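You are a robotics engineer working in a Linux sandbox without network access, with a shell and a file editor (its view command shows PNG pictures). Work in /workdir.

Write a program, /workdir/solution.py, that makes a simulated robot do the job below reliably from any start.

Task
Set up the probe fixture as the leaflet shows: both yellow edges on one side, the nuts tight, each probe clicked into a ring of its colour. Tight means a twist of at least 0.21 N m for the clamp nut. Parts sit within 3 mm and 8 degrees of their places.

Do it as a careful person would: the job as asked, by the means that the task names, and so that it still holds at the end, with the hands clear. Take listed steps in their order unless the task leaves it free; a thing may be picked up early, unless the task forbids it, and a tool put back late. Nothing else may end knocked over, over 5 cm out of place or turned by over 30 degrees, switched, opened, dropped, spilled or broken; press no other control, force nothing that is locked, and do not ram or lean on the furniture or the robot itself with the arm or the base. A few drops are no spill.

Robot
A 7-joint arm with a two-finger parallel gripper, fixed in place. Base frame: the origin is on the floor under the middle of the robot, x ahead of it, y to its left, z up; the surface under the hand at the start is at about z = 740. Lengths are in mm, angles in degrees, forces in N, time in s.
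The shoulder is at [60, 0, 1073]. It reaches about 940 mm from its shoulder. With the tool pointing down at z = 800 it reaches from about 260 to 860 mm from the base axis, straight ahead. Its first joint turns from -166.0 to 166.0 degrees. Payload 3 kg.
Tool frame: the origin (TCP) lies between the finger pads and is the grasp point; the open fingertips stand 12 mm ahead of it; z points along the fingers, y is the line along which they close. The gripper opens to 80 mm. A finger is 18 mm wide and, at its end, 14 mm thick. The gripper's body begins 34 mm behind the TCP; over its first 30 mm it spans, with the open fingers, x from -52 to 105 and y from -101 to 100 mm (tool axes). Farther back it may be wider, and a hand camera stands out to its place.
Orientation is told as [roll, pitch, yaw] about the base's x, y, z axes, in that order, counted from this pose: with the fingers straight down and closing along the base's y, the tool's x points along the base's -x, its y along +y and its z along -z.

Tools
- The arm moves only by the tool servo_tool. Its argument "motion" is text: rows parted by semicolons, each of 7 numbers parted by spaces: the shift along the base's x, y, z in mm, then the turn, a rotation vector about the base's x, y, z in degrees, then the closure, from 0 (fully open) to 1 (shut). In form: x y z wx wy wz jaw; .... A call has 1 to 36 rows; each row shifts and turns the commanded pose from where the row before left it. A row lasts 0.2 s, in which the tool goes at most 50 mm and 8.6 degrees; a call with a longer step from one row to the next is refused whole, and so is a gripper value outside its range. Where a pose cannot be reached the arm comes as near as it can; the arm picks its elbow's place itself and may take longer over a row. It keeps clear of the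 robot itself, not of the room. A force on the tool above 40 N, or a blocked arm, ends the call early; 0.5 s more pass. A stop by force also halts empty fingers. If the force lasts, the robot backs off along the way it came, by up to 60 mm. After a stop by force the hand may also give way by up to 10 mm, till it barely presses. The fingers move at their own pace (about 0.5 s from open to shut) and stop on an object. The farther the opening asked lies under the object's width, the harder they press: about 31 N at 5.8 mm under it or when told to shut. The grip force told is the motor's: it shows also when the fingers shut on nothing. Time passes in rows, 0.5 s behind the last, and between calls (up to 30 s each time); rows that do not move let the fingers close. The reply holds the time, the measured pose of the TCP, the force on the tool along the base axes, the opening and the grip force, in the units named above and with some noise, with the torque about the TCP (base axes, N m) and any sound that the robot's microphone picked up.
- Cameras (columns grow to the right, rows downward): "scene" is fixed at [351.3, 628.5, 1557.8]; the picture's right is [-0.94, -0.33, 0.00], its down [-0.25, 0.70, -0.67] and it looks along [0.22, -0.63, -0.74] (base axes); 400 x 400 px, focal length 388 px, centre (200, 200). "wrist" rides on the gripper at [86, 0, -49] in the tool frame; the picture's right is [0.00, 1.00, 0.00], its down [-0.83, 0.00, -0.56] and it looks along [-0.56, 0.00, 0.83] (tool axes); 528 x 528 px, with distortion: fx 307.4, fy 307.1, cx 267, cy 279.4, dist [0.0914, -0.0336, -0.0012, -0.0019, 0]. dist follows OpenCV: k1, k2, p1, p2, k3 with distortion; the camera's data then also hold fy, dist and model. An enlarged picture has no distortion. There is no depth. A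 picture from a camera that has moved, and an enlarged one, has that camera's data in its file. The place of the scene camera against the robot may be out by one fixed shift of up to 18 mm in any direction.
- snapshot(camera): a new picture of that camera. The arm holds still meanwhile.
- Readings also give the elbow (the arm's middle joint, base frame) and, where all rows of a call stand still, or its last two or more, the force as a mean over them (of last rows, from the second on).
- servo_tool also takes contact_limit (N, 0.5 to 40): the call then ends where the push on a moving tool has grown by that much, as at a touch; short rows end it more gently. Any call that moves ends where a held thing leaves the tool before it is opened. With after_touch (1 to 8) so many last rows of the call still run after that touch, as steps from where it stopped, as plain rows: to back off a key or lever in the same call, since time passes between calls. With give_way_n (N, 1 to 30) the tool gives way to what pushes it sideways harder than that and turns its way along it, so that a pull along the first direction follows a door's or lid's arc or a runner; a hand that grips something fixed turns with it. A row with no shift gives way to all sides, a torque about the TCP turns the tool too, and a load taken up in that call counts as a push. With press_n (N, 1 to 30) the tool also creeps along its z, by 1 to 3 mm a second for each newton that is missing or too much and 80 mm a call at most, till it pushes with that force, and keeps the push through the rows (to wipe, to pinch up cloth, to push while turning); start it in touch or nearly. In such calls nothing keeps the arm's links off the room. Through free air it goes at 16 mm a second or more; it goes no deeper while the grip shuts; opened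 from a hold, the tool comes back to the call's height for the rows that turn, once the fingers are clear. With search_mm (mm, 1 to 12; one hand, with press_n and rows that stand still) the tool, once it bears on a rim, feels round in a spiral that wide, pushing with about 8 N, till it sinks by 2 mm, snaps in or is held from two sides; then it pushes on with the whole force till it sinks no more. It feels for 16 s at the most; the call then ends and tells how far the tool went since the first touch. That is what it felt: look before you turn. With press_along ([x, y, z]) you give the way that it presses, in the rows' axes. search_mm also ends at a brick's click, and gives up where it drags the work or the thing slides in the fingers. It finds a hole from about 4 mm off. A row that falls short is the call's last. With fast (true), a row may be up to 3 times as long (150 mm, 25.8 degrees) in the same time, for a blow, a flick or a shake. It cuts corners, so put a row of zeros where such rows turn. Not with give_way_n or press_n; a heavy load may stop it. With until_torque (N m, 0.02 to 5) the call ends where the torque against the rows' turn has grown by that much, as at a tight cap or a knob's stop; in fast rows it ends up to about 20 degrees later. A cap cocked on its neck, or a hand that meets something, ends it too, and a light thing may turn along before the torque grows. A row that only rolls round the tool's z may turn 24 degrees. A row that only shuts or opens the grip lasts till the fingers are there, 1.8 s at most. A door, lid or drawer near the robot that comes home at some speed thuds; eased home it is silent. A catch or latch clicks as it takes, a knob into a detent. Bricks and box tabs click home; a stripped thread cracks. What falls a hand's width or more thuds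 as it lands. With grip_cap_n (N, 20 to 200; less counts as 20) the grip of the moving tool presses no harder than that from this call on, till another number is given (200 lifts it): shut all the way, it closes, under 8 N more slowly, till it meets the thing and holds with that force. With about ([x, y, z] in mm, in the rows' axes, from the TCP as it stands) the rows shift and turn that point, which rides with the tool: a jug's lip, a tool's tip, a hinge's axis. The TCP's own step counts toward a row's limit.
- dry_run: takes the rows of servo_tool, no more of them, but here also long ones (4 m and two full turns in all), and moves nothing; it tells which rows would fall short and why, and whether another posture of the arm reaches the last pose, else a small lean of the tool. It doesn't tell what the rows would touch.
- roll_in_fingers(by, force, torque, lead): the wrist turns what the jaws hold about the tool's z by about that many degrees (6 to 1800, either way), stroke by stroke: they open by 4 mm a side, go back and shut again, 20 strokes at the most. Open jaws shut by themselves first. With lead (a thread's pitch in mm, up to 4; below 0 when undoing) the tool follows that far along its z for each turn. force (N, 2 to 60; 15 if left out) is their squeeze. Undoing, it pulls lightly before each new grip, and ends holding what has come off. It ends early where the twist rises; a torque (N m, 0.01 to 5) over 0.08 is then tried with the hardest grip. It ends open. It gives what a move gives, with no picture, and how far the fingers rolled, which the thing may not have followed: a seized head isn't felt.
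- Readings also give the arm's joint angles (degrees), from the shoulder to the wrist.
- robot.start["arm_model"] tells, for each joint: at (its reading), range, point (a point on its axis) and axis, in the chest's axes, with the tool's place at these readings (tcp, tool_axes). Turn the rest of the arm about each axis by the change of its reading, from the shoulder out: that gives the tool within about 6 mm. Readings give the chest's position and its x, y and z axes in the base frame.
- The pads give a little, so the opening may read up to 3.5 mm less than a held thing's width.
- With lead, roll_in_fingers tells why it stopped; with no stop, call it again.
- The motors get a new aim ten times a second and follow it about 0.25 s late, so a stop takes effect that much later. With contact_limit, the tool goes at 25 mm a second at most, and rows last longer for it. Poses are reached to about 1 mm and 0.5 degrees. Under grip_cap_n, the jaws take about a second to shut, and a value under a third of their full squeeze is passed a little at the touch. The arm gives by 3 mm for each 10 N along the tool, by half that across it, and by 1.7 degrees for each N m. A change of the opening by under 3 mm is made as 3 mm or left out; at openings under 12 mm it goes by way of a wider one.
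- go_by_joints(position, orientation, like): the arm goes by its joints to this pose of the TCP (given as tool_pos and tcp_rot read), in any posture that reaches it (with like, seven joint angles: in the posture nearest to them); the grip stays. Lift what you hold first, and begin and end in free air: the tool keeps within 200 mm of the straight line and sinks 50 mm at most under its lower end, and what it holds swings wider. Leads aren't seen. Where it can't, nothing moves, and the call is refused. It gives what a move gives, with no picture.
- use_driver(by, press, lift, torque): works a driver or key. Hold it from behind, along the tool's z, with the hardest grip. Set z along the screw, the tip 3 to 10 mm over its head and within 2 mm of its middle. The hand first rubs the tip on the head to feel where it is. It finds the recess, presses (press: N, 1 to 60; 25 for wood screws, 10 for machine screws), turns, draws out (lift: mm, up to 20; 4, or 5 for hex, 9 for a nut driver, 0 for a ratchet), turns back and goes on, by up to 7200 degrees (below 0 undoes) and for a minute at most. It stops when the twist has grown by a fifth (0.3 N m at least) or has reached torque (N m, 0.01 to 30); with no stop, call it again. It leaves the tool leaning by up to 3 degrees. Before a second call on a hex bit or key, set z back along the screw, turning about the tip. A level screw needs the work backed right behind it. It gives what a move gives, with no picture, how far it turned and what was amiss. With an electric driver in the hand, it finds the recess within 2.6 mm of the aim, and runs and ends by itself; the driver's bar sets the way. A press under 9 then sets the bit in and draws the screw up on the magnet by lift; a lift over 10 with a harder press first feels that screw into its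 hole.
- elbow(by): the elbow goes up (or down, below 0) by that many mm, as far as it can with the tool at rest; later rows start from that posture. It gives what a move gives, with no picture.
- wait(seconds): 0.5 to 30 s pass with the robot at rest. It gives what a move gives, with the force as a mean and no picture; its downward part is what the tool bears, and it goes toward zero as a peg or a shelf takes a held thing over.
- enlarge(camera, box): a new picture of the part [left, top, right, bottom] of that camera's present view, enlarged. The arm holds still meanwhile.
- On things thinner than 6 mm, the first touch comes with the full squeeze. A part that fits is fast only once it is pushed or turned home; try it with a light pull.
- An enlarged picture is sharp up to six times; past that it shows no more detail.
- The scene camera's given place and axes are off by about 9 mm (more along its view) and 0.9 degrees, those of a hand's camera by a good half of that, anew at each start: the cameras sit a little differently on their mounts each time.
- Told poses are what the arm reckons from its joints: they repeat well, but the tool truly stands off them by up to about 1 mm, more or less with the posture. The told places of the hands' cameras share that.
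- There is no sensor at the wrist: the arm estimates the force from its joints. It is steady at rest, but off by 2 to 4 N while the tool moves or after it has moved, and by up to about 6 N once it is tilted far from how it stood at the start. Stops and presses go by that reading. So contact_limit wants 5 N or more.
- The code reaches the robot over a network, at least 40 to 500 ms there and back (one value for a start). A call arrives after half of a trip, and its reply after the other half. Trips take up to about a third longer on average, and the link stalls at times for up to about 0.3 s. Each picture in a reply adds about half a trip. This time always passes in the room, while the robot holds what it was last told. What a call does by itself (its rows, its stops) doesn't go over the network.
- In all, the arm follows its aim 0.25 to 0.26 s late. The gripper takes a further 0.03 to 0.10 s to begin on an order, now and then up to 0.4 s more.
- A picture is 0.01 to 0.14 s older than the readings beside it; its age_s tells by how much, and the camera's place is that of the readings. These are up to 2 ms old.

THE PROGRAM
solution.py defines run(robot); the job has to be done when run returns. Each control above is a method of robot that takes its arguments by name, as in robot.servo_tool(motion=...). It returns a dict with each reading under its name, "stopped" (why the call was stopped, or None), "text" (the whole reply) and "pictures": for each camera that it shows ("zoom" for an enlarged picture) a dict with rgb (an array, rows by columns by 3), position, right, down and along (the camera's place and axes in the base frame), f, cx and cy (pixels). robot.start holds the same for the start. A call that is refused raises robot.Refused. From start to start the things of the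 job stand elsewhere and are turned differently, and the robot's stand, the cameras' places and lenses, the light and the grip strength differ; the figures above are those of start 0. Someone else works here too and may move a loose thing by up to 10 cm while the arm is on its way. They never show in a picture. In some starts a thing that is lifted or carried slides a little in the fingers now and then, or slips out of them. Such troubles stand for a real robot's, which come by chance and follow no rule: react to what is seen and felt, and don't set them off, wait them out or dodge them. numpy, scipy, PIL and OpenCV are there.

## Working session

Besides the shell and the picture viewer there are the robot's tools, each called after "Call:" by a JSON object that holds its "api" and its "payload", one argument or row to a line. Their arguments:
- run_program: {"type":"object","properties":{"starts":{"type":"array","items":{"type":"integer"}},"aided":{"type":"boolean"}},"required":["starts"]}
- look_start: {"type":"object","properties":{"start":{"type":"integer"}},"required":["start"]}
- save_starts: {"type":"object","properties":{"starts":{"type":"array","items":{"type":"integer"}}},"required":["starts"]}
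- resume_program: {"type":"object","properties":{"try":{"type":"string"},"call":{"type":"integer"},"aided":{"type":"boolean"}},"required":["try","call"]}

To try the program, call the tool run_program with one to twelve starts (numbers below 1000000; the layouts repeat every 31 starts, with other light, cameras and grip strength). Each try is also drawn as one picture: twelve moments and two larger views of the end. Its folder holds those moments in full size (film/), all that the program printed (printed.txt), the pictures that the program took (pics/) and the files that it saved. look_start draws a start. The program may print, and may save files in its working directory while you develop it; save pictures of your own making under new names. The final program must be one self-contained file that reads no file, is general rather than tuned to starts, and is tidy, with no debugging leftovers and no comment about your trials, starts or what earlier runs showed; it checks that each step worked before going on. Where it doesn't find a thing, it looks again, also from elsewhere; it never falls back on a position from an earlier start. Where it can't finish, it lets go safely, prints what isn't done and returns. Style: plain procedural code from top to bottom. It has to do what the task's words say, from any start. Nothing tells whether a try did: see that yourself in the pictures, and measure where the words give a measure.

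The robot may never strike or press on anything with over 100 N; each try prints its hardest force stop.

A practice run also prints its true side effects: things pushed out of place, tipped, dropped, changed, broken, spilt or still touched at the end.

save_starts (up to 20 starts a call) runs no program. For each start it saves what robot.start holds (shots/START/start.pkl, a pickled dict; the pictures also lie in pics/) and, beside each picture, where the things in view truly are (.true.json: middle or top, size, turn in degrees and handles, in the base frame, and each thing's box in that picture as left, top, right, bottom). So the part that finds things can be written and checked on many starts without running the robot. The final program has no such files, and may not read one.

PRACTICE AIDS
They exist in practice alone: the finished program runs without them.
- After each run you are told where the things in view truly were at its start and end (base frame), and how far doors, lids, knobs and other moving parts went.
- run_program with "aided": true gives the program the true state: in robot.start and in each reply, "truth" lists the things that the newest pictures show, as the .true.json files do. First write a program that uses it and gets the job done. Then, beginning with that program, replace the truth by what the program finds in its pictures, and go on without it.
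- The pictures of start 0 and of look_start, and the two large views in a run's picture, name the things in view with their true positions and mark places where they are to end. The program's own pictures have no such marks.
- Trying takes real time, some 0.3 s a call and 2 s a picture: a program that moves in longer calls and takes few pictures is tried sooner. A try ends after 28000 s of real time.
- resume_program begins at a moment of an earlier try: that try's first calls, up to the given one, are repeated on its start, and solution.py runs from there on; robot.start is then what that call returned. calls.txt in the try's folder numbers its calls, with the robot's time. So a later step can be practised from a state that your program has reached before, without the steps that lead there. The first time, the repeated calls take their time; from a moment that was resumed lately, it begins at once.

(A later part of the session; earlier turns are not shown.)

```bash
cd /workdir && cat src/00_head.py src/10_geom.py src/20_parts.py src/30_arm.py
```

```text
"""Sets up the probe fixture as its leaflet shows."""

from collections import Counter, namedtuple
from functools import lru_cache
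from itertools import product
from types import SimpleNamespace

import cv2
import numpy as np
from scipy.spatial.transform import Rotation

# ---------------------------------------------------------------- geometry

X, Y, Z = np.eye(3)
DOWN = np.diag([-1.0, 1.0, -1.0])


def unit(v):
    v = np.asarray(v, float)
    return v / (np.linalg.norm(v, axis=-1, keepdims=True) + 1e-12)


def turn(vector):
    """Rotation matrix of a rotation vector in degrees."""
    return cv2.Rodrigues(np.radians(np.asarray(vector, float)))[0]


def turn_between(a, b):
    """Rotation vector, in degrees, that takes the axes a to the axes b."""
    return Rotation.from_matrix(b[:3, :3] @ a[:3, :3].T).as_rotvec(degrees=True)


def angle(a, b):
    return float(np.degrees(np.arccos(np.clip(unit(a) @ unit(b), -1, 1))))


def bearing(v):
    return float(np.degrees(np.arctan2(v[1], v[0])))


def frame(place=(0, 0, 0), axes=np.eye(3)):
    T = np.eye(4)
    T[:3, :3], T[:3, 3] = axes, place
    return T


def flat_frame(x, y, z, yaw):
    return frame((x, y, z), turn(Z * yaw))


def axis_frame(place, axis):
    """A frame whose z is the given axis and whose y is level."""
    axis = unit(axis)
    side = unit(np.cross(Z, axis)) if abs(axis[2]) < 0.9999 else unit(np.cross(axis, X))
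    return frame(place, np.column_stack([np.cross(side, axis), side, axis]))


def inverse(T):
    return frame(-T[:3, :3].T @ T[:3, 3], T[:3, :3].T)


def carry(T, points):
    return np.asarray(points, float) @ T[:3, :3].T + T[:3, 3]


def shifted(T, by):
    return frame(T[:3, 3] + by, T[:3, :3])


def nudged(T, step):
    """T shifted by step[:3] and turned about its own origin by step[3:]."""
    return frame(T[:3, 3] + step[:3], turn(step[3:]) @ T[:3, :3])


# ---------------------------------------------------------------- solids

Solid = namedtuple("Solid", "round colour middle half")


def block(colour, xs, ys, zs):
    span = np.sort(np.array([xs, ys, zs], float))
    return Solid(False, colour, span.mean(1), (span[:, 1] - span[:, 0]) / 2)


def rod(colour, radius, zs, x=0.0, y=0.0):
    return Solid(True, colour, np.array([x, y, np.mean(zs)]),
                 np.array([radius, radius, abs(zs[1] - zs[0]) / 2]))


def disc(colour, radius, z, x=0.0, y=0.0):
    """A round mark, or the mouth of a hole, on a face at height z."""
    return rod(colour, radius, (z - 0.02, z + 0.02), x, y)


def distance_to(solid, points):
    """Signed distance of points from a solid."""
    q = points - solid.middle
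    if solid.round:
        q = np.stack([np.hypot(q[..., 0], q[..., 1]), q[..., 2]], -1)
    q = np.abs(q) - solid.half[-q.shape[-1]:]
    return np.linalg.norm(np.maximum(q, 0), axis=-1) + np.minimum(q.max(-1), 0)


def entry(solid, eye, points, grow=0.0):
    """Where the rays from eye (0) through points (1) enter a solid; inf if they miss it."""
    o, d, half = eye - solid.middle, points - eye, solid.half + grow
    d = np.where(np.abs(d) < 1e-9, 1e-9, d)
    a, b = (-half - o) / d, (half - o) / d
    near, far = np.minimum(a, b), np.maximum(a, b)
    if solid.round:
        dd = d[:, 0] ** 2 + d[:, 1] ** 2
        mid = -(d[:, :2] @ o[:2]) / dd
        reach = mid ** 2 - (o[:2] @ o[:2] - half[0] ** 2) / dd
        root = np.where(reach > 0, np.sqrt(np.abs(reach)), -1.0)
        near[:, 0], far[:, 0] = mid - root, mid + root
    near, far = near.max(1), far.min(1)
    return np.where((near < far) & (far > 0), near, np.inf)


def hidden(solids, eye, points, grow):
    covered = np.zeros(len(points), bool)
    for solid in solids:
        if solid.half.min() > 0.3:
            covered |= entry(solid, eye, points, grow) < 1
    return covered


def spread(half, step):
    count = max(1, int(round(2 * half / step)))
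    return ((np.arange(count) + 0.5) / count * 2 - 1) * half


def solid_edges(solid, eye, step):
    """Points on a solid's edges and on its outline as seen from eye, and their directions."""
    points, ways = [], []
    half = solid.half
    ends = [(-h, h) if h > 0.3 else (0.0,) for h in half]
    if solid.round:
        a = spread(np.pi, min(step / half[0], 0.5))
        radial = np.column_stack([np.cos(a), np.sin(a), 0 * a])
        for z in ends[2]:
            points.append(radial * half[0] + Z * z)
            ways.append(np.cross(Z, radial))
        to_eye = eye - solid.middle
        away = np.hypot(to_eye[0], to_eye[1])
        if half[2] > 0.3 and away > 1.5 * half[0]:
            for side in (-1, 1):
                a = np.arctan2(to_eye[1], to_eye[0]) + side * np.arccos(half[0] / away)
                along = spread(half[2], step)[:, None] * Z
                points.append(along + half[0] * np.array([np.cos(a), np.sin(a), 0]))
                ways.append(np.tile(Z, (len(along), 1)))
    else:
        axes = np.eye(3)
        for i in np.flatnonzero(half > 0.3):
            j, k = (i + 1) % 3, (i + 2) % 3
            along = spread(half[i], step)[:, None] * axes[i]
            for a, b in product(ends[j], ends[k]):
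                points.append(along + a * axes[j] + b * axes[k])
                ways.append(np.tile(axes[i], (len(along), 1)))
    return np.vstack(points) + solid.middle, np.vstack(ways)


def visible_edges(solids, eye, step):
    """The edges of a model that an eye sees, in the model's own frame."""
    points, ways = [], []
    for solid in solids:
        if solid.colour:
            p, w = solid_edges(solid, eye, step)
            keep = np.ones(len(p), bool)
            for other in solids:
                if other is not solid and other.colour == solid.colour:
                    keep &= distance_to(other, p) > 0.1
            points.append(p[keep])
            ways.append(w[keep])
    points, ways = np.vstack(points), np.vstack(ways)
    seen = ~hidden(solids, eye, points, -0.15) & (np.abs(np.sum(unit(points - eye) * ways, 1)) < 0.95)
    return points[seen], ways[seen]

# ---------------------------------------------------------------- the things of the job
# Each has its origin in the middle of its foot and its z upward, as it stands in the fixture.
# The base's x runs from left to right and its yellow edge is at -y.

SIDES = (-1, 1)
POST_X, POST_TOP, DOWEL_X, DOWEL_TOP, DECK = 86.0, 110.0, 54.5, 26.0, 14.0
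PLATE_FOOT, PLATE_TOP, PIN_LENGTH, PROBE_LENGTH, BOARD_TOP = 84.0, 94.0, 19.0, 45.0, 8.0
RINGS = [("grey", -33, 18), ("black", -33, 0), ("brown", -33, -18),
         ("grey", 33, 18), ("black", 33, 0), ("brown", 33, -18),
         ("blue", 0, 14), ("red", 0, -14)]
SOCKETS = list(product((-84, -28, 28, 84), (-86, -24)))
BOARD = [block("board", (-119.5, 119.5), (-139.5, 139.5), (0, BOARD_TOP)),
         block("label", (-60, 60), (-135, -124), (7.98, 8.02))]

MODELS = {
    "base": [block("steel", (-104.4, 104.4), (-54, 54), (0, DECK)),
             block("yellow", (-60, 60), (-55.25, -47.9), (2.4, DECK + 0.5)),
             block("label", (-55.1, 55.1), (42.1, 52.4), (DECK + 0.1, DECK + 0.14))]
    + [rod("post", 3.9, (DECK, POST_TOP - 2), s * POST_X) for s in SIDES]
    + [rod("dowel", 2.4, (DECK, DOWEL_TOP - 0.5), s * DOWEL_X, t * 22) for s in SIDES for t in SIDES],
    "board": BOARD,
    "nest board": BOARD
    + [block("white", (x - 5, x + 5), (60, 136), (8, 20)) for x in (-60, 60)]
    + [rod("white", 3.5, (8, 22), x, 5) for x in (-87, -31)],
    "probe board": BOARD
    + [rod("white", 8, (8, 28), x, y) for x, y in SOCKETS]
    + [disc("hole", 2.4, 28, x, y) for x, y in SOCKETS],
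    "leaflet": [block("paper", (-210, 210), (0, 300), (-0.04, 0)),
                block("steel", (60.5, 191), (11, 79.5), (0, 0.04)),
                block("tan", (63, 188.5), (27.5, 63), (0.1, 0.14)),
                block(None, (-212, 212), (-3, 302), (-200, -0.2))],
    "jaw": [block("white", (-10, 10), (-37, 37), (0, 20))]
    + [block("white", (10, 23.7), (s * 28.7, s * 36.9), (0.7, 19.2)) for s in SIDES]
    + [disc("hole", 3.5, z, 0, s * 22) for s in SIDES for z in (0, 20)],
    "unit": [block("black", (-43.3, 43.3), (-27.1, 27.1), (0, 36.8)),
             block("grey", (-43.1, 43.1), (-27.5, 27.5), (36.8, 57.4)),
             block("yellow", (-32, 32), (-27.7, -27.6), (40, 55))]
    + [disc("brass", 4.6, 59, x, y) for _, x, y in RINGS],
    "tube": [rod("grey", 9, (0, 70)), disc("hole", 4.5, 0), disc("hole", 4.5, 70)],
    "plate": [block("tan", (-100, 100), (-28, 28), (0, 10))]
    + [disc("hole", 4.45, 10, s * POST_X) for s in SIDES]
    + [disc(colour, 8.35, 10, x, y) for colour, x, y in RINGS]
    + [disc("core", 3.85, 10.01, x, y) for _, x, y in RINGS],
    "nut": [rod("brass", 14, (6, 17)), rod("brass", 8.4, (0, 6)),
            disc("hole", 4.3, 0), disc("hole", 4.3, 17)],
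    "probe": [rod("body", 6, (PIN_LENGTH, 42.2)), disc("body", 6, 42.2), rod("body", 5, (42.2, PROBE_LENGTH)),
              disc("brass", 2.5, PROBE_LENGTH), rod("brass", 2, (2.3, PIN_LENGTH)), rod("brass", 0.9, (0.2, 2.3))],
    "pads": [block("pad", xs, np.multiply(s, ys), zs) for s in SIDES for xs, ys, zs in (
        ((9, 9), (49.4, 49.4), (-4, 10)), ((9, 9), (42, 47.5), (12, 12)), ((-9, -9), (41, 46), (-5.5, -5.5)),
        ((-7, 7), (48, 48), (-5.5, -5.5)), ((-9, -9), (40, 40), (-5, 0)))],
}
MIDDLES = {"jaw": (3, 0, 10), "unit": (0, 0, 29), "tube": (0, 0, 35), "plate": (0, 0, 5),
           "nut": (0, 0, 10), "probe": (0, 0, 29)}
ROUND = ("tube", "nut", "probe")

# ---------------------------------------------------------------- the arm

UPPER_ARM, FOREARM, FOREARM_BEND, WRIST_OFFSET, HAND_LENGTH = 326.6, 392.8, 12.1, 88.0, 207.0
FULL_OPENING = 80.0
HAND_BODY = [block(None, (-24, 24), (-102, 102), (-55, -34)),
             block(None, (-33, 33), (-102, 102), (-160, -55)),
             block(None, (-53, -30), (-18, 18), (-87, -45)),
             block(None, (30, 78), (-8, 8), (-103, -70)),
             block(None, (76, 104), (-15, 15), (-89, -52)),
             block(None, (104, 116), (-15, 15), (-82, -60)),
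             rod(None, 50, (-255, -105))]

S = SimpleNamespace()


class Trouble(Exception):
    """A step did not go as it should."""


def keep(reply):
    if "tool_pos" in reply:
        S.reading = reply
    return reply


def told_hand():
    axes = Rotation.from_euler("xyz", S.reading["tcp_rot"], degrees=True).as_matrix() @ DOWN
    return frame(S.reading["tool_pos"], axes)


def hand():
    """The tool's pose in the frame in which the hand camera measures."""
    return nudged(told_hand(), S.reading_offset)


def outward(place):
    return bearing(place - S.shoulder)


def distance_out(place):
    return np.hypot(*(place - S.shoulder)[:2])


def attitude(yaw, lean=(0, 0, 0)):
    return turn(lean) @ turn(Z * yaw) @ DOWN


def yaw_and_lean(T, twist):
    """Splits a pose's axes; the yaw is counted so that the last joint stands near twist."""
    lean = unit(np.cross(-Z, T[:3, 2])) * angle(-Z, T[:3, 2])
    yaw = bearing((turn(-lean) @ T[:3, :3] @ DOWN)[:, 0])
    return yaw + 360 * round((outward(T[:3, 3]) + twist - yaw) / 360), lean


def posture(T):
    """The easiest way for the arm to hold a pose: strain (inf if none), twist, wrist centre."""
    x, y, z = T[:3, :3].T
    twist = np.tile(np.arange(-106.0, 197.0, 3.0), 2)
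    branch = np.repeat([-1, 1], len(twist) // 2)
    crank = np.outer(np.cos(np.radians(twist)), x) + np.outer(np.sin(np.radians(twist)), y)
    wrist = T[:3, 3] - HAND_LENGTH * z + WRIST_OFFSET * crank
    span = np.linalg.norm(wrist - S.shoulder, axis=1)
    line = unit(wrist - S.shoulder)
    below = unit(line * line[:, 2:] - Z)
    aside = np.cross(line, below)
    hinge = np.cross(z, crank)
    bend = np.arccos(np.clip((span ** 2 + FOREARM ** 2 - UPPER_ARM ** 2) / (2 * span * FOREARM), -1, 1))
    bend += np.radians(FOREARM_BEND)
    a, b, c = (np.sum(v * hinge, 1) for v in (below, aside, line))
    ratio = -c / np.tan(bend) / (np.hypot(a, b) + 1e-9)
    swing = np.arctan2(b, a) + branch * np.arccos(np.clip(ratio, -1, 1))
    swing = (swing + np.pi) % (2 * np.pi) - np.pi
    across = below * np.cos(swing)[:, None] + aside * np.sin(swing)[:, None]
    forearm = line * np.cos(bend)[:, None] + across * np.sin(bend)[:, None]
    flex = np.degrees(np.arctan2(-np.sum(forearm * crank, 1), forearm @ z))
    roll = np.degrees(np.arccos(np.clip(np.sum(np.cross(line, across) * hinge, 1), -1, 1)))
    strain = (np.abs(swing) + np.maximum(span - 690, 0) / 20 + np.maximum(5 - flex, 0) / 25
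              + np.maximum(roll - 90, 0) / 60 + np.maximum(np.abs(twist - 45) - 130, 0) / 40
              + np.maximum(330 - np.linalg.norm((wrist - S.shoulder)[:, :2], axis=1), 0) / 150)
    able = ((np.abs(ratio) <= 1) & (span < 714) & (span > 240) & (flex > -22) & (flex < 160)
            & (roll < 140) & (np.abs(swing) < 1.1))
    strain = np.where(able, strain, np.inf)
    best = strain.argmin()
    return strain[best], twist[best], wrist[best]


def skirting(start, goal, count):
    """Places on the straight line between two poses, but not too near the robot."""
    places = np.linspace(start[:3, 3], goal[:3, 3], count + 1)
    radial = (places - S.shoulder) * [1, 1, 0]
    out = np.linalg.norm(radial, axis=1, keepdims=True)
    return places + unit(radial) * np.maximum(min(out[0, 0], out[-1, 0], 400) - out, 0)


def way(poses, step=40.0, swing=8.0):
    """Poses, a row apart, that lead from the hand's pose through the given ones, with a rest at each."""
    at = hand()
    yaw, lean = yaw_and_lean(at, -S.reading["joint angles"][6])
    path = [at]
    for goal in poses:
        if np.allclose(goal, at):
            continue
        path += path[-1:] if len(path) > 1 else []
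        strain, twist, _ = posture(goal)
        if not np.isfinite(strain) or np.linalg.norm(turn_between(at, goal)) < 20:
            twist = yaw - outward(at[:3, 3])
        goal_yaw, goal_lean = yaw_and_lean(goal, twist)
        turning = abs(goal_yaw - yaw) + np.linalg.norm(goal_lean - lean)
        length = 50 * np.linalg.norm(np.diff(skirting(at, goal, 50), axis=0), axis=1).max()
        count = int(max(length / step, turning / swing)) + 1
        for place, k in zip(skirting(at, goal, count)[1:], np.arange(1, count + 1) / count):
            path.append(frame(place, attitude(yaw + k * (goal_yaw - yaw), lean + k * (goal_lean - lean))))
        at, yaw, lean = goal, goal_yaw, goal_lean
    return path if len(path) > 1 else path * 2


def rows(path):
    closure = 1 - S.opening / FULL_OPENING
    steps = [[*(b[:3, 3] - a[:3, 3]), *turn_between(a, b), closure] for a, b in zip(path, path[1:])]
    return ";".join(" ".join(f"{value:.4f}" for value in step) for step in steps)


def follow(path, **options):
    for first in range(0, len(path) - 1, 36):
        reply = keep(S.robot.servo_tool(motion=rows(path[first:first + 37]), **options))
        if reply["stopped"]:
            break
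    return reply


def move(*poses, step=40.0, swing=8.0, **options):
    return follow(way(poses, step, swing), **options)


def stay(count=1, **options):
    return follow([np.eye(4)] * (count + 1), **options)


def set_fingers(opening):
    S.opening = float(np.clip(opening, 0, FULL_OPENING))
    stay()
    return S.reading["gripper_width"]


def finger_solids(opening, play=0.0):
    return [block(None, (-half, half), (s * opening / 2, s * (opening / 2 + play + thick)), zs)
            for s in SIDES for half, thick, zs in ((9, 15, (-7, 12)), (10, 21, (-15, -7)), (11, 28, (-34, -15)))]
```

```bash
cd /workdir && cat src/40_camera.py src/50_detect.py
```

```text
# ---------------------------------------------------------------- the hand camera

MOUNT = frame((86.0, 0.0, -48.6), np.column_stack([Y, turn(Y * -34.22) @ -X, turn(Y * -34.22) @ Z]))


def make_view(picture):
    axes = Rotation.from_matrix(np.column_stack([picture[k] for k in ("right", "down", "along")]))
    image = cv2.GaussianBlur(picture["rgb"].astype(np.float32), (0, 0), 0.9)
    return SimpleNamespace(image=image, told=frame(picture["position"], axes.as_matrix()),
                           f=picture["f"], centre=np.array([picture["cx"], picture["cy"]]) - 0.5,
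                           opening=S.reading["gripper_width"], told_hand=told_hand())


def camera(view):
    return view.told @ S.mount_error


def hand_in(view):
    return view.told @ inverse(MOUNT)


def project(view, points):
    q = carry(inverse(camera(view)), points)
    return q[..., :2] / np.maximum(q[..., 2:], 1.0) * view.f + view.centre


def in_picture(view, pixels, border=2.0):
    return ((pixels > border) & (pixels < len(view.image) - 1 - border)).all(-1)


def sample(image, pixels):
    return cv2.remap(image, np.asarray(pixels, np.float32), None, cv2.INTER_LINEAR,
                     borderMode=cv2.BORDER_REPLICATE)


def take(points=None):
    """An enlarged picture that holds the given points, or the whole field of the camera."""
    lens, size = S.lens, len(S.lens["rgb"])
    corner, side = np.zeros(2), size
    if points is not None:
        q = carry(inverse(hand() @ MOUNT @ S.mount_error), points)
        pixels = np.clip(q[:, :2] / np.maximum(q[:, 2:], 1.0) * lens["f"] + [lens["cx"], lens["cy"]], 0, size)
        side = np.clip(np.ptp(pixels, axis=0).max(), size / 6, size)
        corner = np.clip((pixels.min(0) + pixels.max(0) - side) / 2, 0, size - side)
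    left, top, side = int(corner[0]), int(corner[1]), int(side)
    view = make_view(S.robot.enlarge(camera="wrist", box=[left, top, left + side, top + side])["pictures"]["zoom"])
    seen, told = hand_in(view), told_hand()
    S.reading_offset = np.concatenate([seen[:3, 3] - told[:3, 3], turn_between(told, seen)])
    return view


def around(place, radius):
    return place + radius * np.vstack([np.eye(3), -np.eye(3), unit([[s, t, 0] for s in SIDES for t in SIDES])])


def viewpoint(place, distance, heading, slant, off_fingers):
    """The hand's pose for looking at a place along a heading, slant degrees off the plumb line."""
    axes = turn(Z * heading) @ turn(Y * (off_fingers - slant)) @ DOWN
    ray = turn(Y * -off_fingers) @ Z
    return frame(place - axes @ (MOUNT[:3, 3] + distance * ray), axes)


# ---------------------------------------------------------------- fitting models to pictures

def covered(models, eye, points):
    """Which points are hidden from an eye by some models, each with its pose."""
    lost = np.zeros(len(points), bool)
    for solids, pose in models:
        back = inverse(pose)
        lost |= hidden(solids, carry(back, eye), carry(back, points), -0.3 if solids[0].colour else 0.7)
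    return lost


def unobstructed(view, points, others):
    """Which points the camera sees past the fingers and the other things."""
    return ~covered([(finger_solids(view.opening), hand_in(view))] + others, camera(view)[:3, 3], points)


def contrast(change, colour):
    """A change of colour, in which a change of hue counts for more than mere shading."""
    colour = colour + 8
    shading = colour * (np.sum(change * colour, -1) / np.sum(colour * colour, -1))[..., None]
    return shading + 3 * (change - shading)


def edge_maps(image):
    """Twelve maps of how strongly edges of each direction show in a picture."""
    down, right = (contrast(cv2.Sobel(image, cv2.CV_32F, k, 1 - k) / 4, image) for k in (0, 1))
    cos2, sin2 = np.sum(down ** 2 - right ** 2, -1), np.sum(2 * down * right, -1)
    power = np.hypot(cos2, sin2) + 1e-6
    strength = power / (power + 16.0 ** 2)
    agree = [np.maximum((cos2 * np.cos(a) + sin2 * np.sin(a)) / power, 0) for a in np.arange(12) * np.pi / 6]
    return [(strength * a ** 2).astype(np.float32) for a in agree]


def edge_bin(along):
    """Which of the twelve maps holds edges that run this way (rows, columns)."""
    return np.round(np.arctan2(along[:, 0], -along[:, 1]) * 12 / np.pi).astype(int) % 12


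def best_shift(view, pixels, along, roam):
    """The shift of an outline, up to roam pixels, that lays it best on the picture's edges."""
    shrink = min(1.0, 8 / roam)
    small = cv2.resize(view.image, None, fx=shrink, fy=shrink, interpolation=cv2.INTER_AREA)
    cells = np.round((pixels[:, ::-1] + 0.5) * shrink - 0.5).astype(int).clip(0, len(small) - 1)
    maps = np.pad(np.array(edge_maps(small)), ((0, 0), (8, 8), (8, 8)))
    score = sum(maps[k, i:i + 17, j:j + 17] for k, (i, j) in zip(edge_bin(along[:, ::-1]), cells))
    away = np.hypot(*np.mgrid[-8:9, -8:9]) / (roam * shrink)
    score = cv2.GaussianBlur(score, (0, 0), 0.7) * (1 - 0.15 * away ** 2) * (away < 1.2)
    return (np.array(np.unravel_index(score.argmax(), score.shape))[::-1] - 8) / shrink


def match_edges(view, solids, pose, reach, others, roam):
    """Seeks the picture's edge within reach (mm) of each edge point of a model.

    The whole outline is first shifted by up to roam (mm). Gives the points, the normals of the planes
    through the lens and the edges found, and how clear each edge is, from 0 to 1.
    """
    eye = camera(view)[:3, 3]
    size = max(2 * s.half.max() for s in solids)
    points, ways = visible_edges(solids, carry(inverse(pose), eye), np.clip(size / 35, 1.0, 4.0))
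    world = carry(pose, points)
    scale = view.f / np.linalg.norm(carry(pose, solids[0].middle) - eye)
    span = np.clip(reach * scale, 2.0, 45.0)
    pixels = project(view, world)
    seen = in_picture(view, pixels, 4) & (solids is MODELS["pads"] or unobstructed(view, world, others))
    if seen.sum() < 8:
        return np.zeros((0, 3)), np.zeros((0, 3)), np.zeros(0)
    points, pixels = points[seen], pixels[seen]
    along = unit(project(view, carry(pose, points + 0.1 * ways[seen])) - pixels)
    if roam:
        pixels = pixels + best_shift(view, pixels, along, roam * scale)
    across = along[:, ::-1] * [1, -1]
    offsets = np.arange(-span - 2, span + 2.1, 0.5)
    line = pixels[:, None] + across[:, None] * offsets[:, None]
    profile = np.mean([sample(view.image, line + k * along[:, None]) for k in (-2, 0, 2)], 0)
    slope = np.linalg.norm(contrast(profile[:, 4:] - profile[:, :-4], profile[:, 2:-2]), axis=2)
    offsets = offsets[2:-2]
    peak = (slope[:, 1:-1] >= slope[:, 2:]) & (slope[:, 1:-1] > slope[:, :-2])
    merit = peak * np.minimum(slope[:, 1:-1], 120) ** 0.75 * np.exp(-(offsets[1:-1] / span) ** 2)
    best, row = merit.argmax(1) + 1, np.arange(len(points))
    before, top, after = (slope[row, best + k] for k in (-1, 0, 1))
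    offset = offsets[best] + 0.25 * np.clip((before - after) / np.minimum(before - 2 * top + after, -1e-6), -1, 1)
    found = (pixels + across * offset[:, None] - view.centre) / view.f
    normals = unit(np.column_stack([across, -np.sum(across * found, 1)]))
    return points, normals, np.clip((top - 5) / 14, 0, 1) * (merit.max(1) > 0)


def fit(kind, pose, views, slack, reaches, others=(), roam=0.0, mount_slack=(0,) * 6):
    """Moves a model till its edges lie on those in the pictures.

    slack tells how far the pose may be out: three shifts and three turns, in the world's axes
    or as a 6 x n matrix of ways to move. Gives the pose and the share of the edges that were met.
    """
    solids = MODELS[kind]
    middle = frame(solids[0].middle)
    pose = pose @ middle
    ways = np.diag(slack) if np.ndim(slack) == 1 else np.asarray(slack)
    count = ways.shape[1]
    mount_ways = np.diag(mount_slack)
    moved = np.zeros(count + 6)
    for reach in reaches:
        matches = [match_edges(view, solids, pose @ inverse(middle), reach, list(others), roam) for view in views]
        clear = np.concatenate([m[2] for m in matches])
        if len(clear) < 8:
            return pose @ inverse(middle), 0.0
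        for bound in np.array([1, 0.3, 0, 0, 0]) * roam + 0.15 + reach / 4:
            misses, slopes = [], []
            for view, (points, normals, _) in zip(views, matches):
                world, lens = carry(pose, points - middle[:3, 3]), camera(view)
                normals = normals @ lens[:3, :3].T
                misses.append(np.sum((world - lens[:3, 3]) * normals, 1))
                of_thing = np.hstack([normals, np.radians(np.cross(world - pose[:3, 3], normals))])
                of_lens = -np.hstack([normals @ lens[:3, :3],
                                      np.radians(np.cross(world - lens[:3, 3], normals)) @ lens[:3, :3]])
                slopes.append(np.hstack([of_thing @ ways, of_lens @ mount_ways]))
            miss, slope = np.concatenate(misses), np.vstack(slopes)
            weight = clear / (1 + (miss / bound) ** 2)
            step = -np.linalg.solve(slope.T @ (slope * weight[:, None]) + np.eye(count + 6),
                                    slope.T @ (miss * weight) + moved)
            moved += step
            pose = nudged(pose, ways @ step[:count])
            S.mount_error = S.mount_error @ nudged(np.eye(4), mount_ways @ step[count:])
        roam = 0.0
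    grain = max(np.linalg.norm(pose[:3, 3] - view.told[:3, 3]) / view.f for view in views)
    met = np.minimum(2 * clear, 1) * np.exp(-(miss / (0.5 + 0.6 * grain)) ** 4)
    return pose @ inverse(middle), float(met.mean())

# ---------------------------------------------------------------- spotting things in a picture
# Colours are told against the table's own: (warmth, greenness, log brightness) and their spreads.

COLOURS = {
    "yellow": ((1.3, 0.3, -0.25), (0.5, 0.25, 0.6)),
    "steel": ((-0.1, 0.0, -0.3), (0.15, 0.1, 0.7)),
    "board": ((-0.84, -0.1, -0.75), (0.25, 0.07, 0.6)),
    "white": ((0.0, -0.005, 0.17), (0.14, 0.08, 0.4)),
    "tan": ((0.32, 0.06, -0.1), (0.14, 0.07, 0.5)),
    "brass": ((0.65, 0.11, -0.35), (0.33, 0.09, 0.7)),
    "hole": ((0.0, 0.0, -1.8), (1.2, 0.35, 1.2)),
    "grey": ((-0.1, -0.02, -0.33), (0.22, 0.08, 0.5)),
    "black": ((-0.06, -0.03, -1.35), (0.25, 0.12, 0.55)),
    "brown": ((0.62, -0.12, -0.88), (0.28, 0.11, 0.6)),
    "blue": ((-1.08, -0.21, -0.6), (0.26, 0.08, 0.55)),
    "red": ((1.22, -0.58, -0.7), (0.45, 0.25, 0.6)),
}
PROBE_COLOURS = ("grey", "black", "brown", "blue", "red")


def tones(rgb):
    rgb = (rgb + 4) / (S.table_colour + 4)
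    red, green, blue = np.moveaxis(rgb, -1, 0)
    light = rgb.mean(-1)
    return np.stack([(red - blue) / light, (green - (red + blue) / 2) / light, np.log(light)], -1).astype(np.float32)


def likeness(tone, colour):
    middle, width = np.float32(COLOURS[colour])
    return 1 / (1 + np.sum(((tone - middle) / width) ** 2, -1) ** 2)


def plain_colour(image):
    """The colour of the table: of the brighter half of a picture, but for the blue boards."""
    pixels = image.reshape(-1, 3)[::7].astype(float)
    grey = pixels[pixels[:, 2] <= max(1.7, np.percentile(pixels[:, 2] / (pixels[:, 0] + 1), 5)) * (pixels[:, 0] + 1)]
    return np.median(grey[grey.sum(1) >= np.median(grey.sum(1))], axis=0)


def on_level(eye, points, height):
    """Where the rays from an eye through points meet a level plane."""
    return eye + (points - eye) * (height - eye[2]) / (points[..., 2:] - eye[2])


def chart(view, middle, half, grain):
    """A picture laid out on the level plane through middle, with maps of its edges by direction."""
    ticks = np.arange(-half, half + grain / 4, grain / 2)
    grid = middle + np.stack(np.broadcast_arrays(ticks[:, None], ticks[None], 0.0), -1)
    pixels = project(view, grid)
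    image = cv2.GaussianBlur(sample(view.image, pixels), (0, 0), 0.6)
    inside = in_picture(view, pixels[::2, ::2])
    cues = {k: cv2.dilate(edges[::2, ::2] * inside, np.ones((3, 3), np.uint8))
            for k, edges in enumerate(edge_maps(image))}
    tone = tones(image[::2, ::2])
    for colour in COLOURS:
        cues[colour] = (likeness(tone, colour) * inside).astype(np.float32)
    return SimpleNamespace(cues=cues, corner=grid[0, 0], grain=grain, middle=middle, eye=camera(view)[:3, 3])


def surface(solids, eye, points):
    """What the rays from an eye through points meet first: the places and their colours."""
    depth = np.array([entry(solid, eye, points) for solid in solids])
    hit = np.isfinite(depth.min(0))
    colours = np.array([solid.colour for solid in solids])[depth.argmin(0)]
    return eye + (points - eye)[hit] * depth.min(0)[hit, None], colours[hit]


def thinned(items, count):
    return items[np.linspace(0, len(items) - 1, min(count, len(items))).astype(int)]


def signature(kind, up, level, band):
    """The edges and colours that a thing shows from above, within a band about a level."""
    solids = MODELS[kind]
    eye = solids[0].middle + up * 1e5
    points, ways = visible_edges(solids, eye, 1.0)
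    near = thinned(np.flatnonzero(np.abs(points @ up - level) <= band), 60)
    sides = axis_frame(np.zeros(3), up)[:3, :2]
    flat = points @ sides
    probes = np.random.default_rng(0).uniform(flat.min(0), flat.max(0), (4000, 2)) @ sides.T
    places, colours = surface(solids, eye, probes)
    inner = np.min(np.linalg.norm((places @ sides)[:, None] - flat, axis=2), 1) > 1.0
    inner &= np.abs(places @ up - level) <= band
    patches = {c: places[inner & (colours == c)][:14] for c in COLOURS if np.any(inner & (colours == c))}
    return points[near], ways[near], patches


def sweep(sheet, sign, poses, centre):
    """For each place on a chart, how well a signature matches in the best of the given poses."""
    points, ways, patches = sign
    size = len(sheet.cues[0])
    pad = int(1.6 * np.linalg.norm(points - centre, axis=1).max() / sheet.grain) + 2
    cues = {key: np.pad(sheet.cues[key], pad) for key in [*range(12), *patches]}
    best, which = np.zeros((size, size), np.float32), np.zeros((size, size), int)

    def total(keys, cells):
        summed = np.zeros((size, size), np.float32)
        for key, (i, j) in zip(keys, np.clip(np.round(cells).astype(int) + pad, 0, 2 * pad)):
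            summed += cues[key][i:i + size, j:j + size]
        return summed / len(cells)

    for index, pose in enumerate(poses):
        placed = shifted(pose, on_level(sheet.eye, sheet.middle, carry(pose, centre)[2]) - carry(pose, centre))

        def cells(p):
            return (on_level(sheet.eye, carry(placed, p), sheet.middle[2]) - sheet.middle)[:, :2] / sheet.grain

        along = cells(points + ways) - cells(points)
        score = total(edge_bin(along), cells(points))
        for colour, places in patches.items():
            score *= (0.1 + 0.9 * total([colour] * len(places), cells(places))) ** (1 / len(patches))
        which[score > best] = index
        best = np.maximum(best, score)
    return best, which


def spot(sheet, kind, up, level, band, poses, count, least):
    """The most likely poses of a thing on a chart: the given poses, moved to where they match."""
    key = (kind, tuple(np.round(up, 2)))
    if key not in S.signatures:
        S.signatures[key] = signature(kind, up, level, band)
    centre = S.signatures[key][0].mean(0)
    best, which = sweep(sheet, S.signatures[key], poses, centre)
    peaks = np.argwhere((best >= cv2.dilate(best, np.ones((7, 7), np.uint8))) & (best > least))
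    found = []
    for i, j in sorted(peaks, key=lambda cell: -best[tuple(cell)])[:count]:
        pose = poses[which[i, j]]
        here = carry(pose, centre)
        there = on_level(sheet.eye, sheet.corner + sheet.grain * np.array([i, j, 0]), here[2])
        found.append((float(best[i, j]), shifted(pose, there - here)))
    return found


def colour_match(kind, pose, views, others=()):
    """How well a thing's faces show their colours, and the colour of a probe's body."""
    solids = MODELS[kind]
    spots = np.random.default_rng(0).uniform(-0.6, 0.6, (40, 3))
    spots = np.vstack([solid.middle + spots * solid.half for solid in solids])
    tone, colours = np.zeros((0, 3)), np.zeros(0, str)
    for view in views:
        places, names = surface(solids, carry(inverse(pose), camera(view)[:3, 3]), spots)
        pixels = project(view, carry(pose, places))
        seen = in_picture(view, pixels) & unobstructed(view, carry(pose, places), list(others))
        tone = np.vstack([tone, tones(sample(view.image, pixels[None])[0])[seen]])
        colours = np.append(colours, names[seen])
    shares = [likeness(tone[colours == c], c).mean() for c in COLOURS if np.sum(colours == c) > 4]
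    body = None
    if np.sum(colours == "body") > 4:
        share, body = max((likeness(tone[colours == "body"], c).mean(), c) for c in PROBE_COLOURS)
        shares.append(share)
    return (float(np.exp(np.mean(np.log(np.add(shares, 0.02))))) if shares else 0.0), body


def turned_about(pose, step, span=360):
    return [frame(axes=turn(Z * yaw)) @ pose for yaw in np.arange(0, span, step)]


def likely_headings():
    """Headings to look along for the fixture, first those where the scene camera sees the blue boards."""
    picture = S.robot.start["pictures"]["scene"]
    S.table_colour = plain_colour(picture["rgb"])
    rows_at, columns_at = np.nonzero(likeness(tones(picture["rgb"].astype(float)), "board") > 0.5)
    rays = (np.outer(columns_at - picture["cx"], picture["right"])
            + np.outer(rows_at - picture["cy"], picture["down"]) + picture["f"] * picture["along"])
    places = on_level(picture["position"], picture["position"] + rays, S.table)
    area = np.linalg.norm(places - picture["position"], axis=1) ** 3
    area *= np.abs(np.linalg.norm((places - S.shoulder)[:, :2], axis=1) - 680) < 260
    first = float(np.clip(bearing(area @ (places - S.shoulder)), -90, 90))
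    return [h for h in first + np.array([0, 35, -35, 70, -70, 105, -105]) if abs(h) < 125]
```

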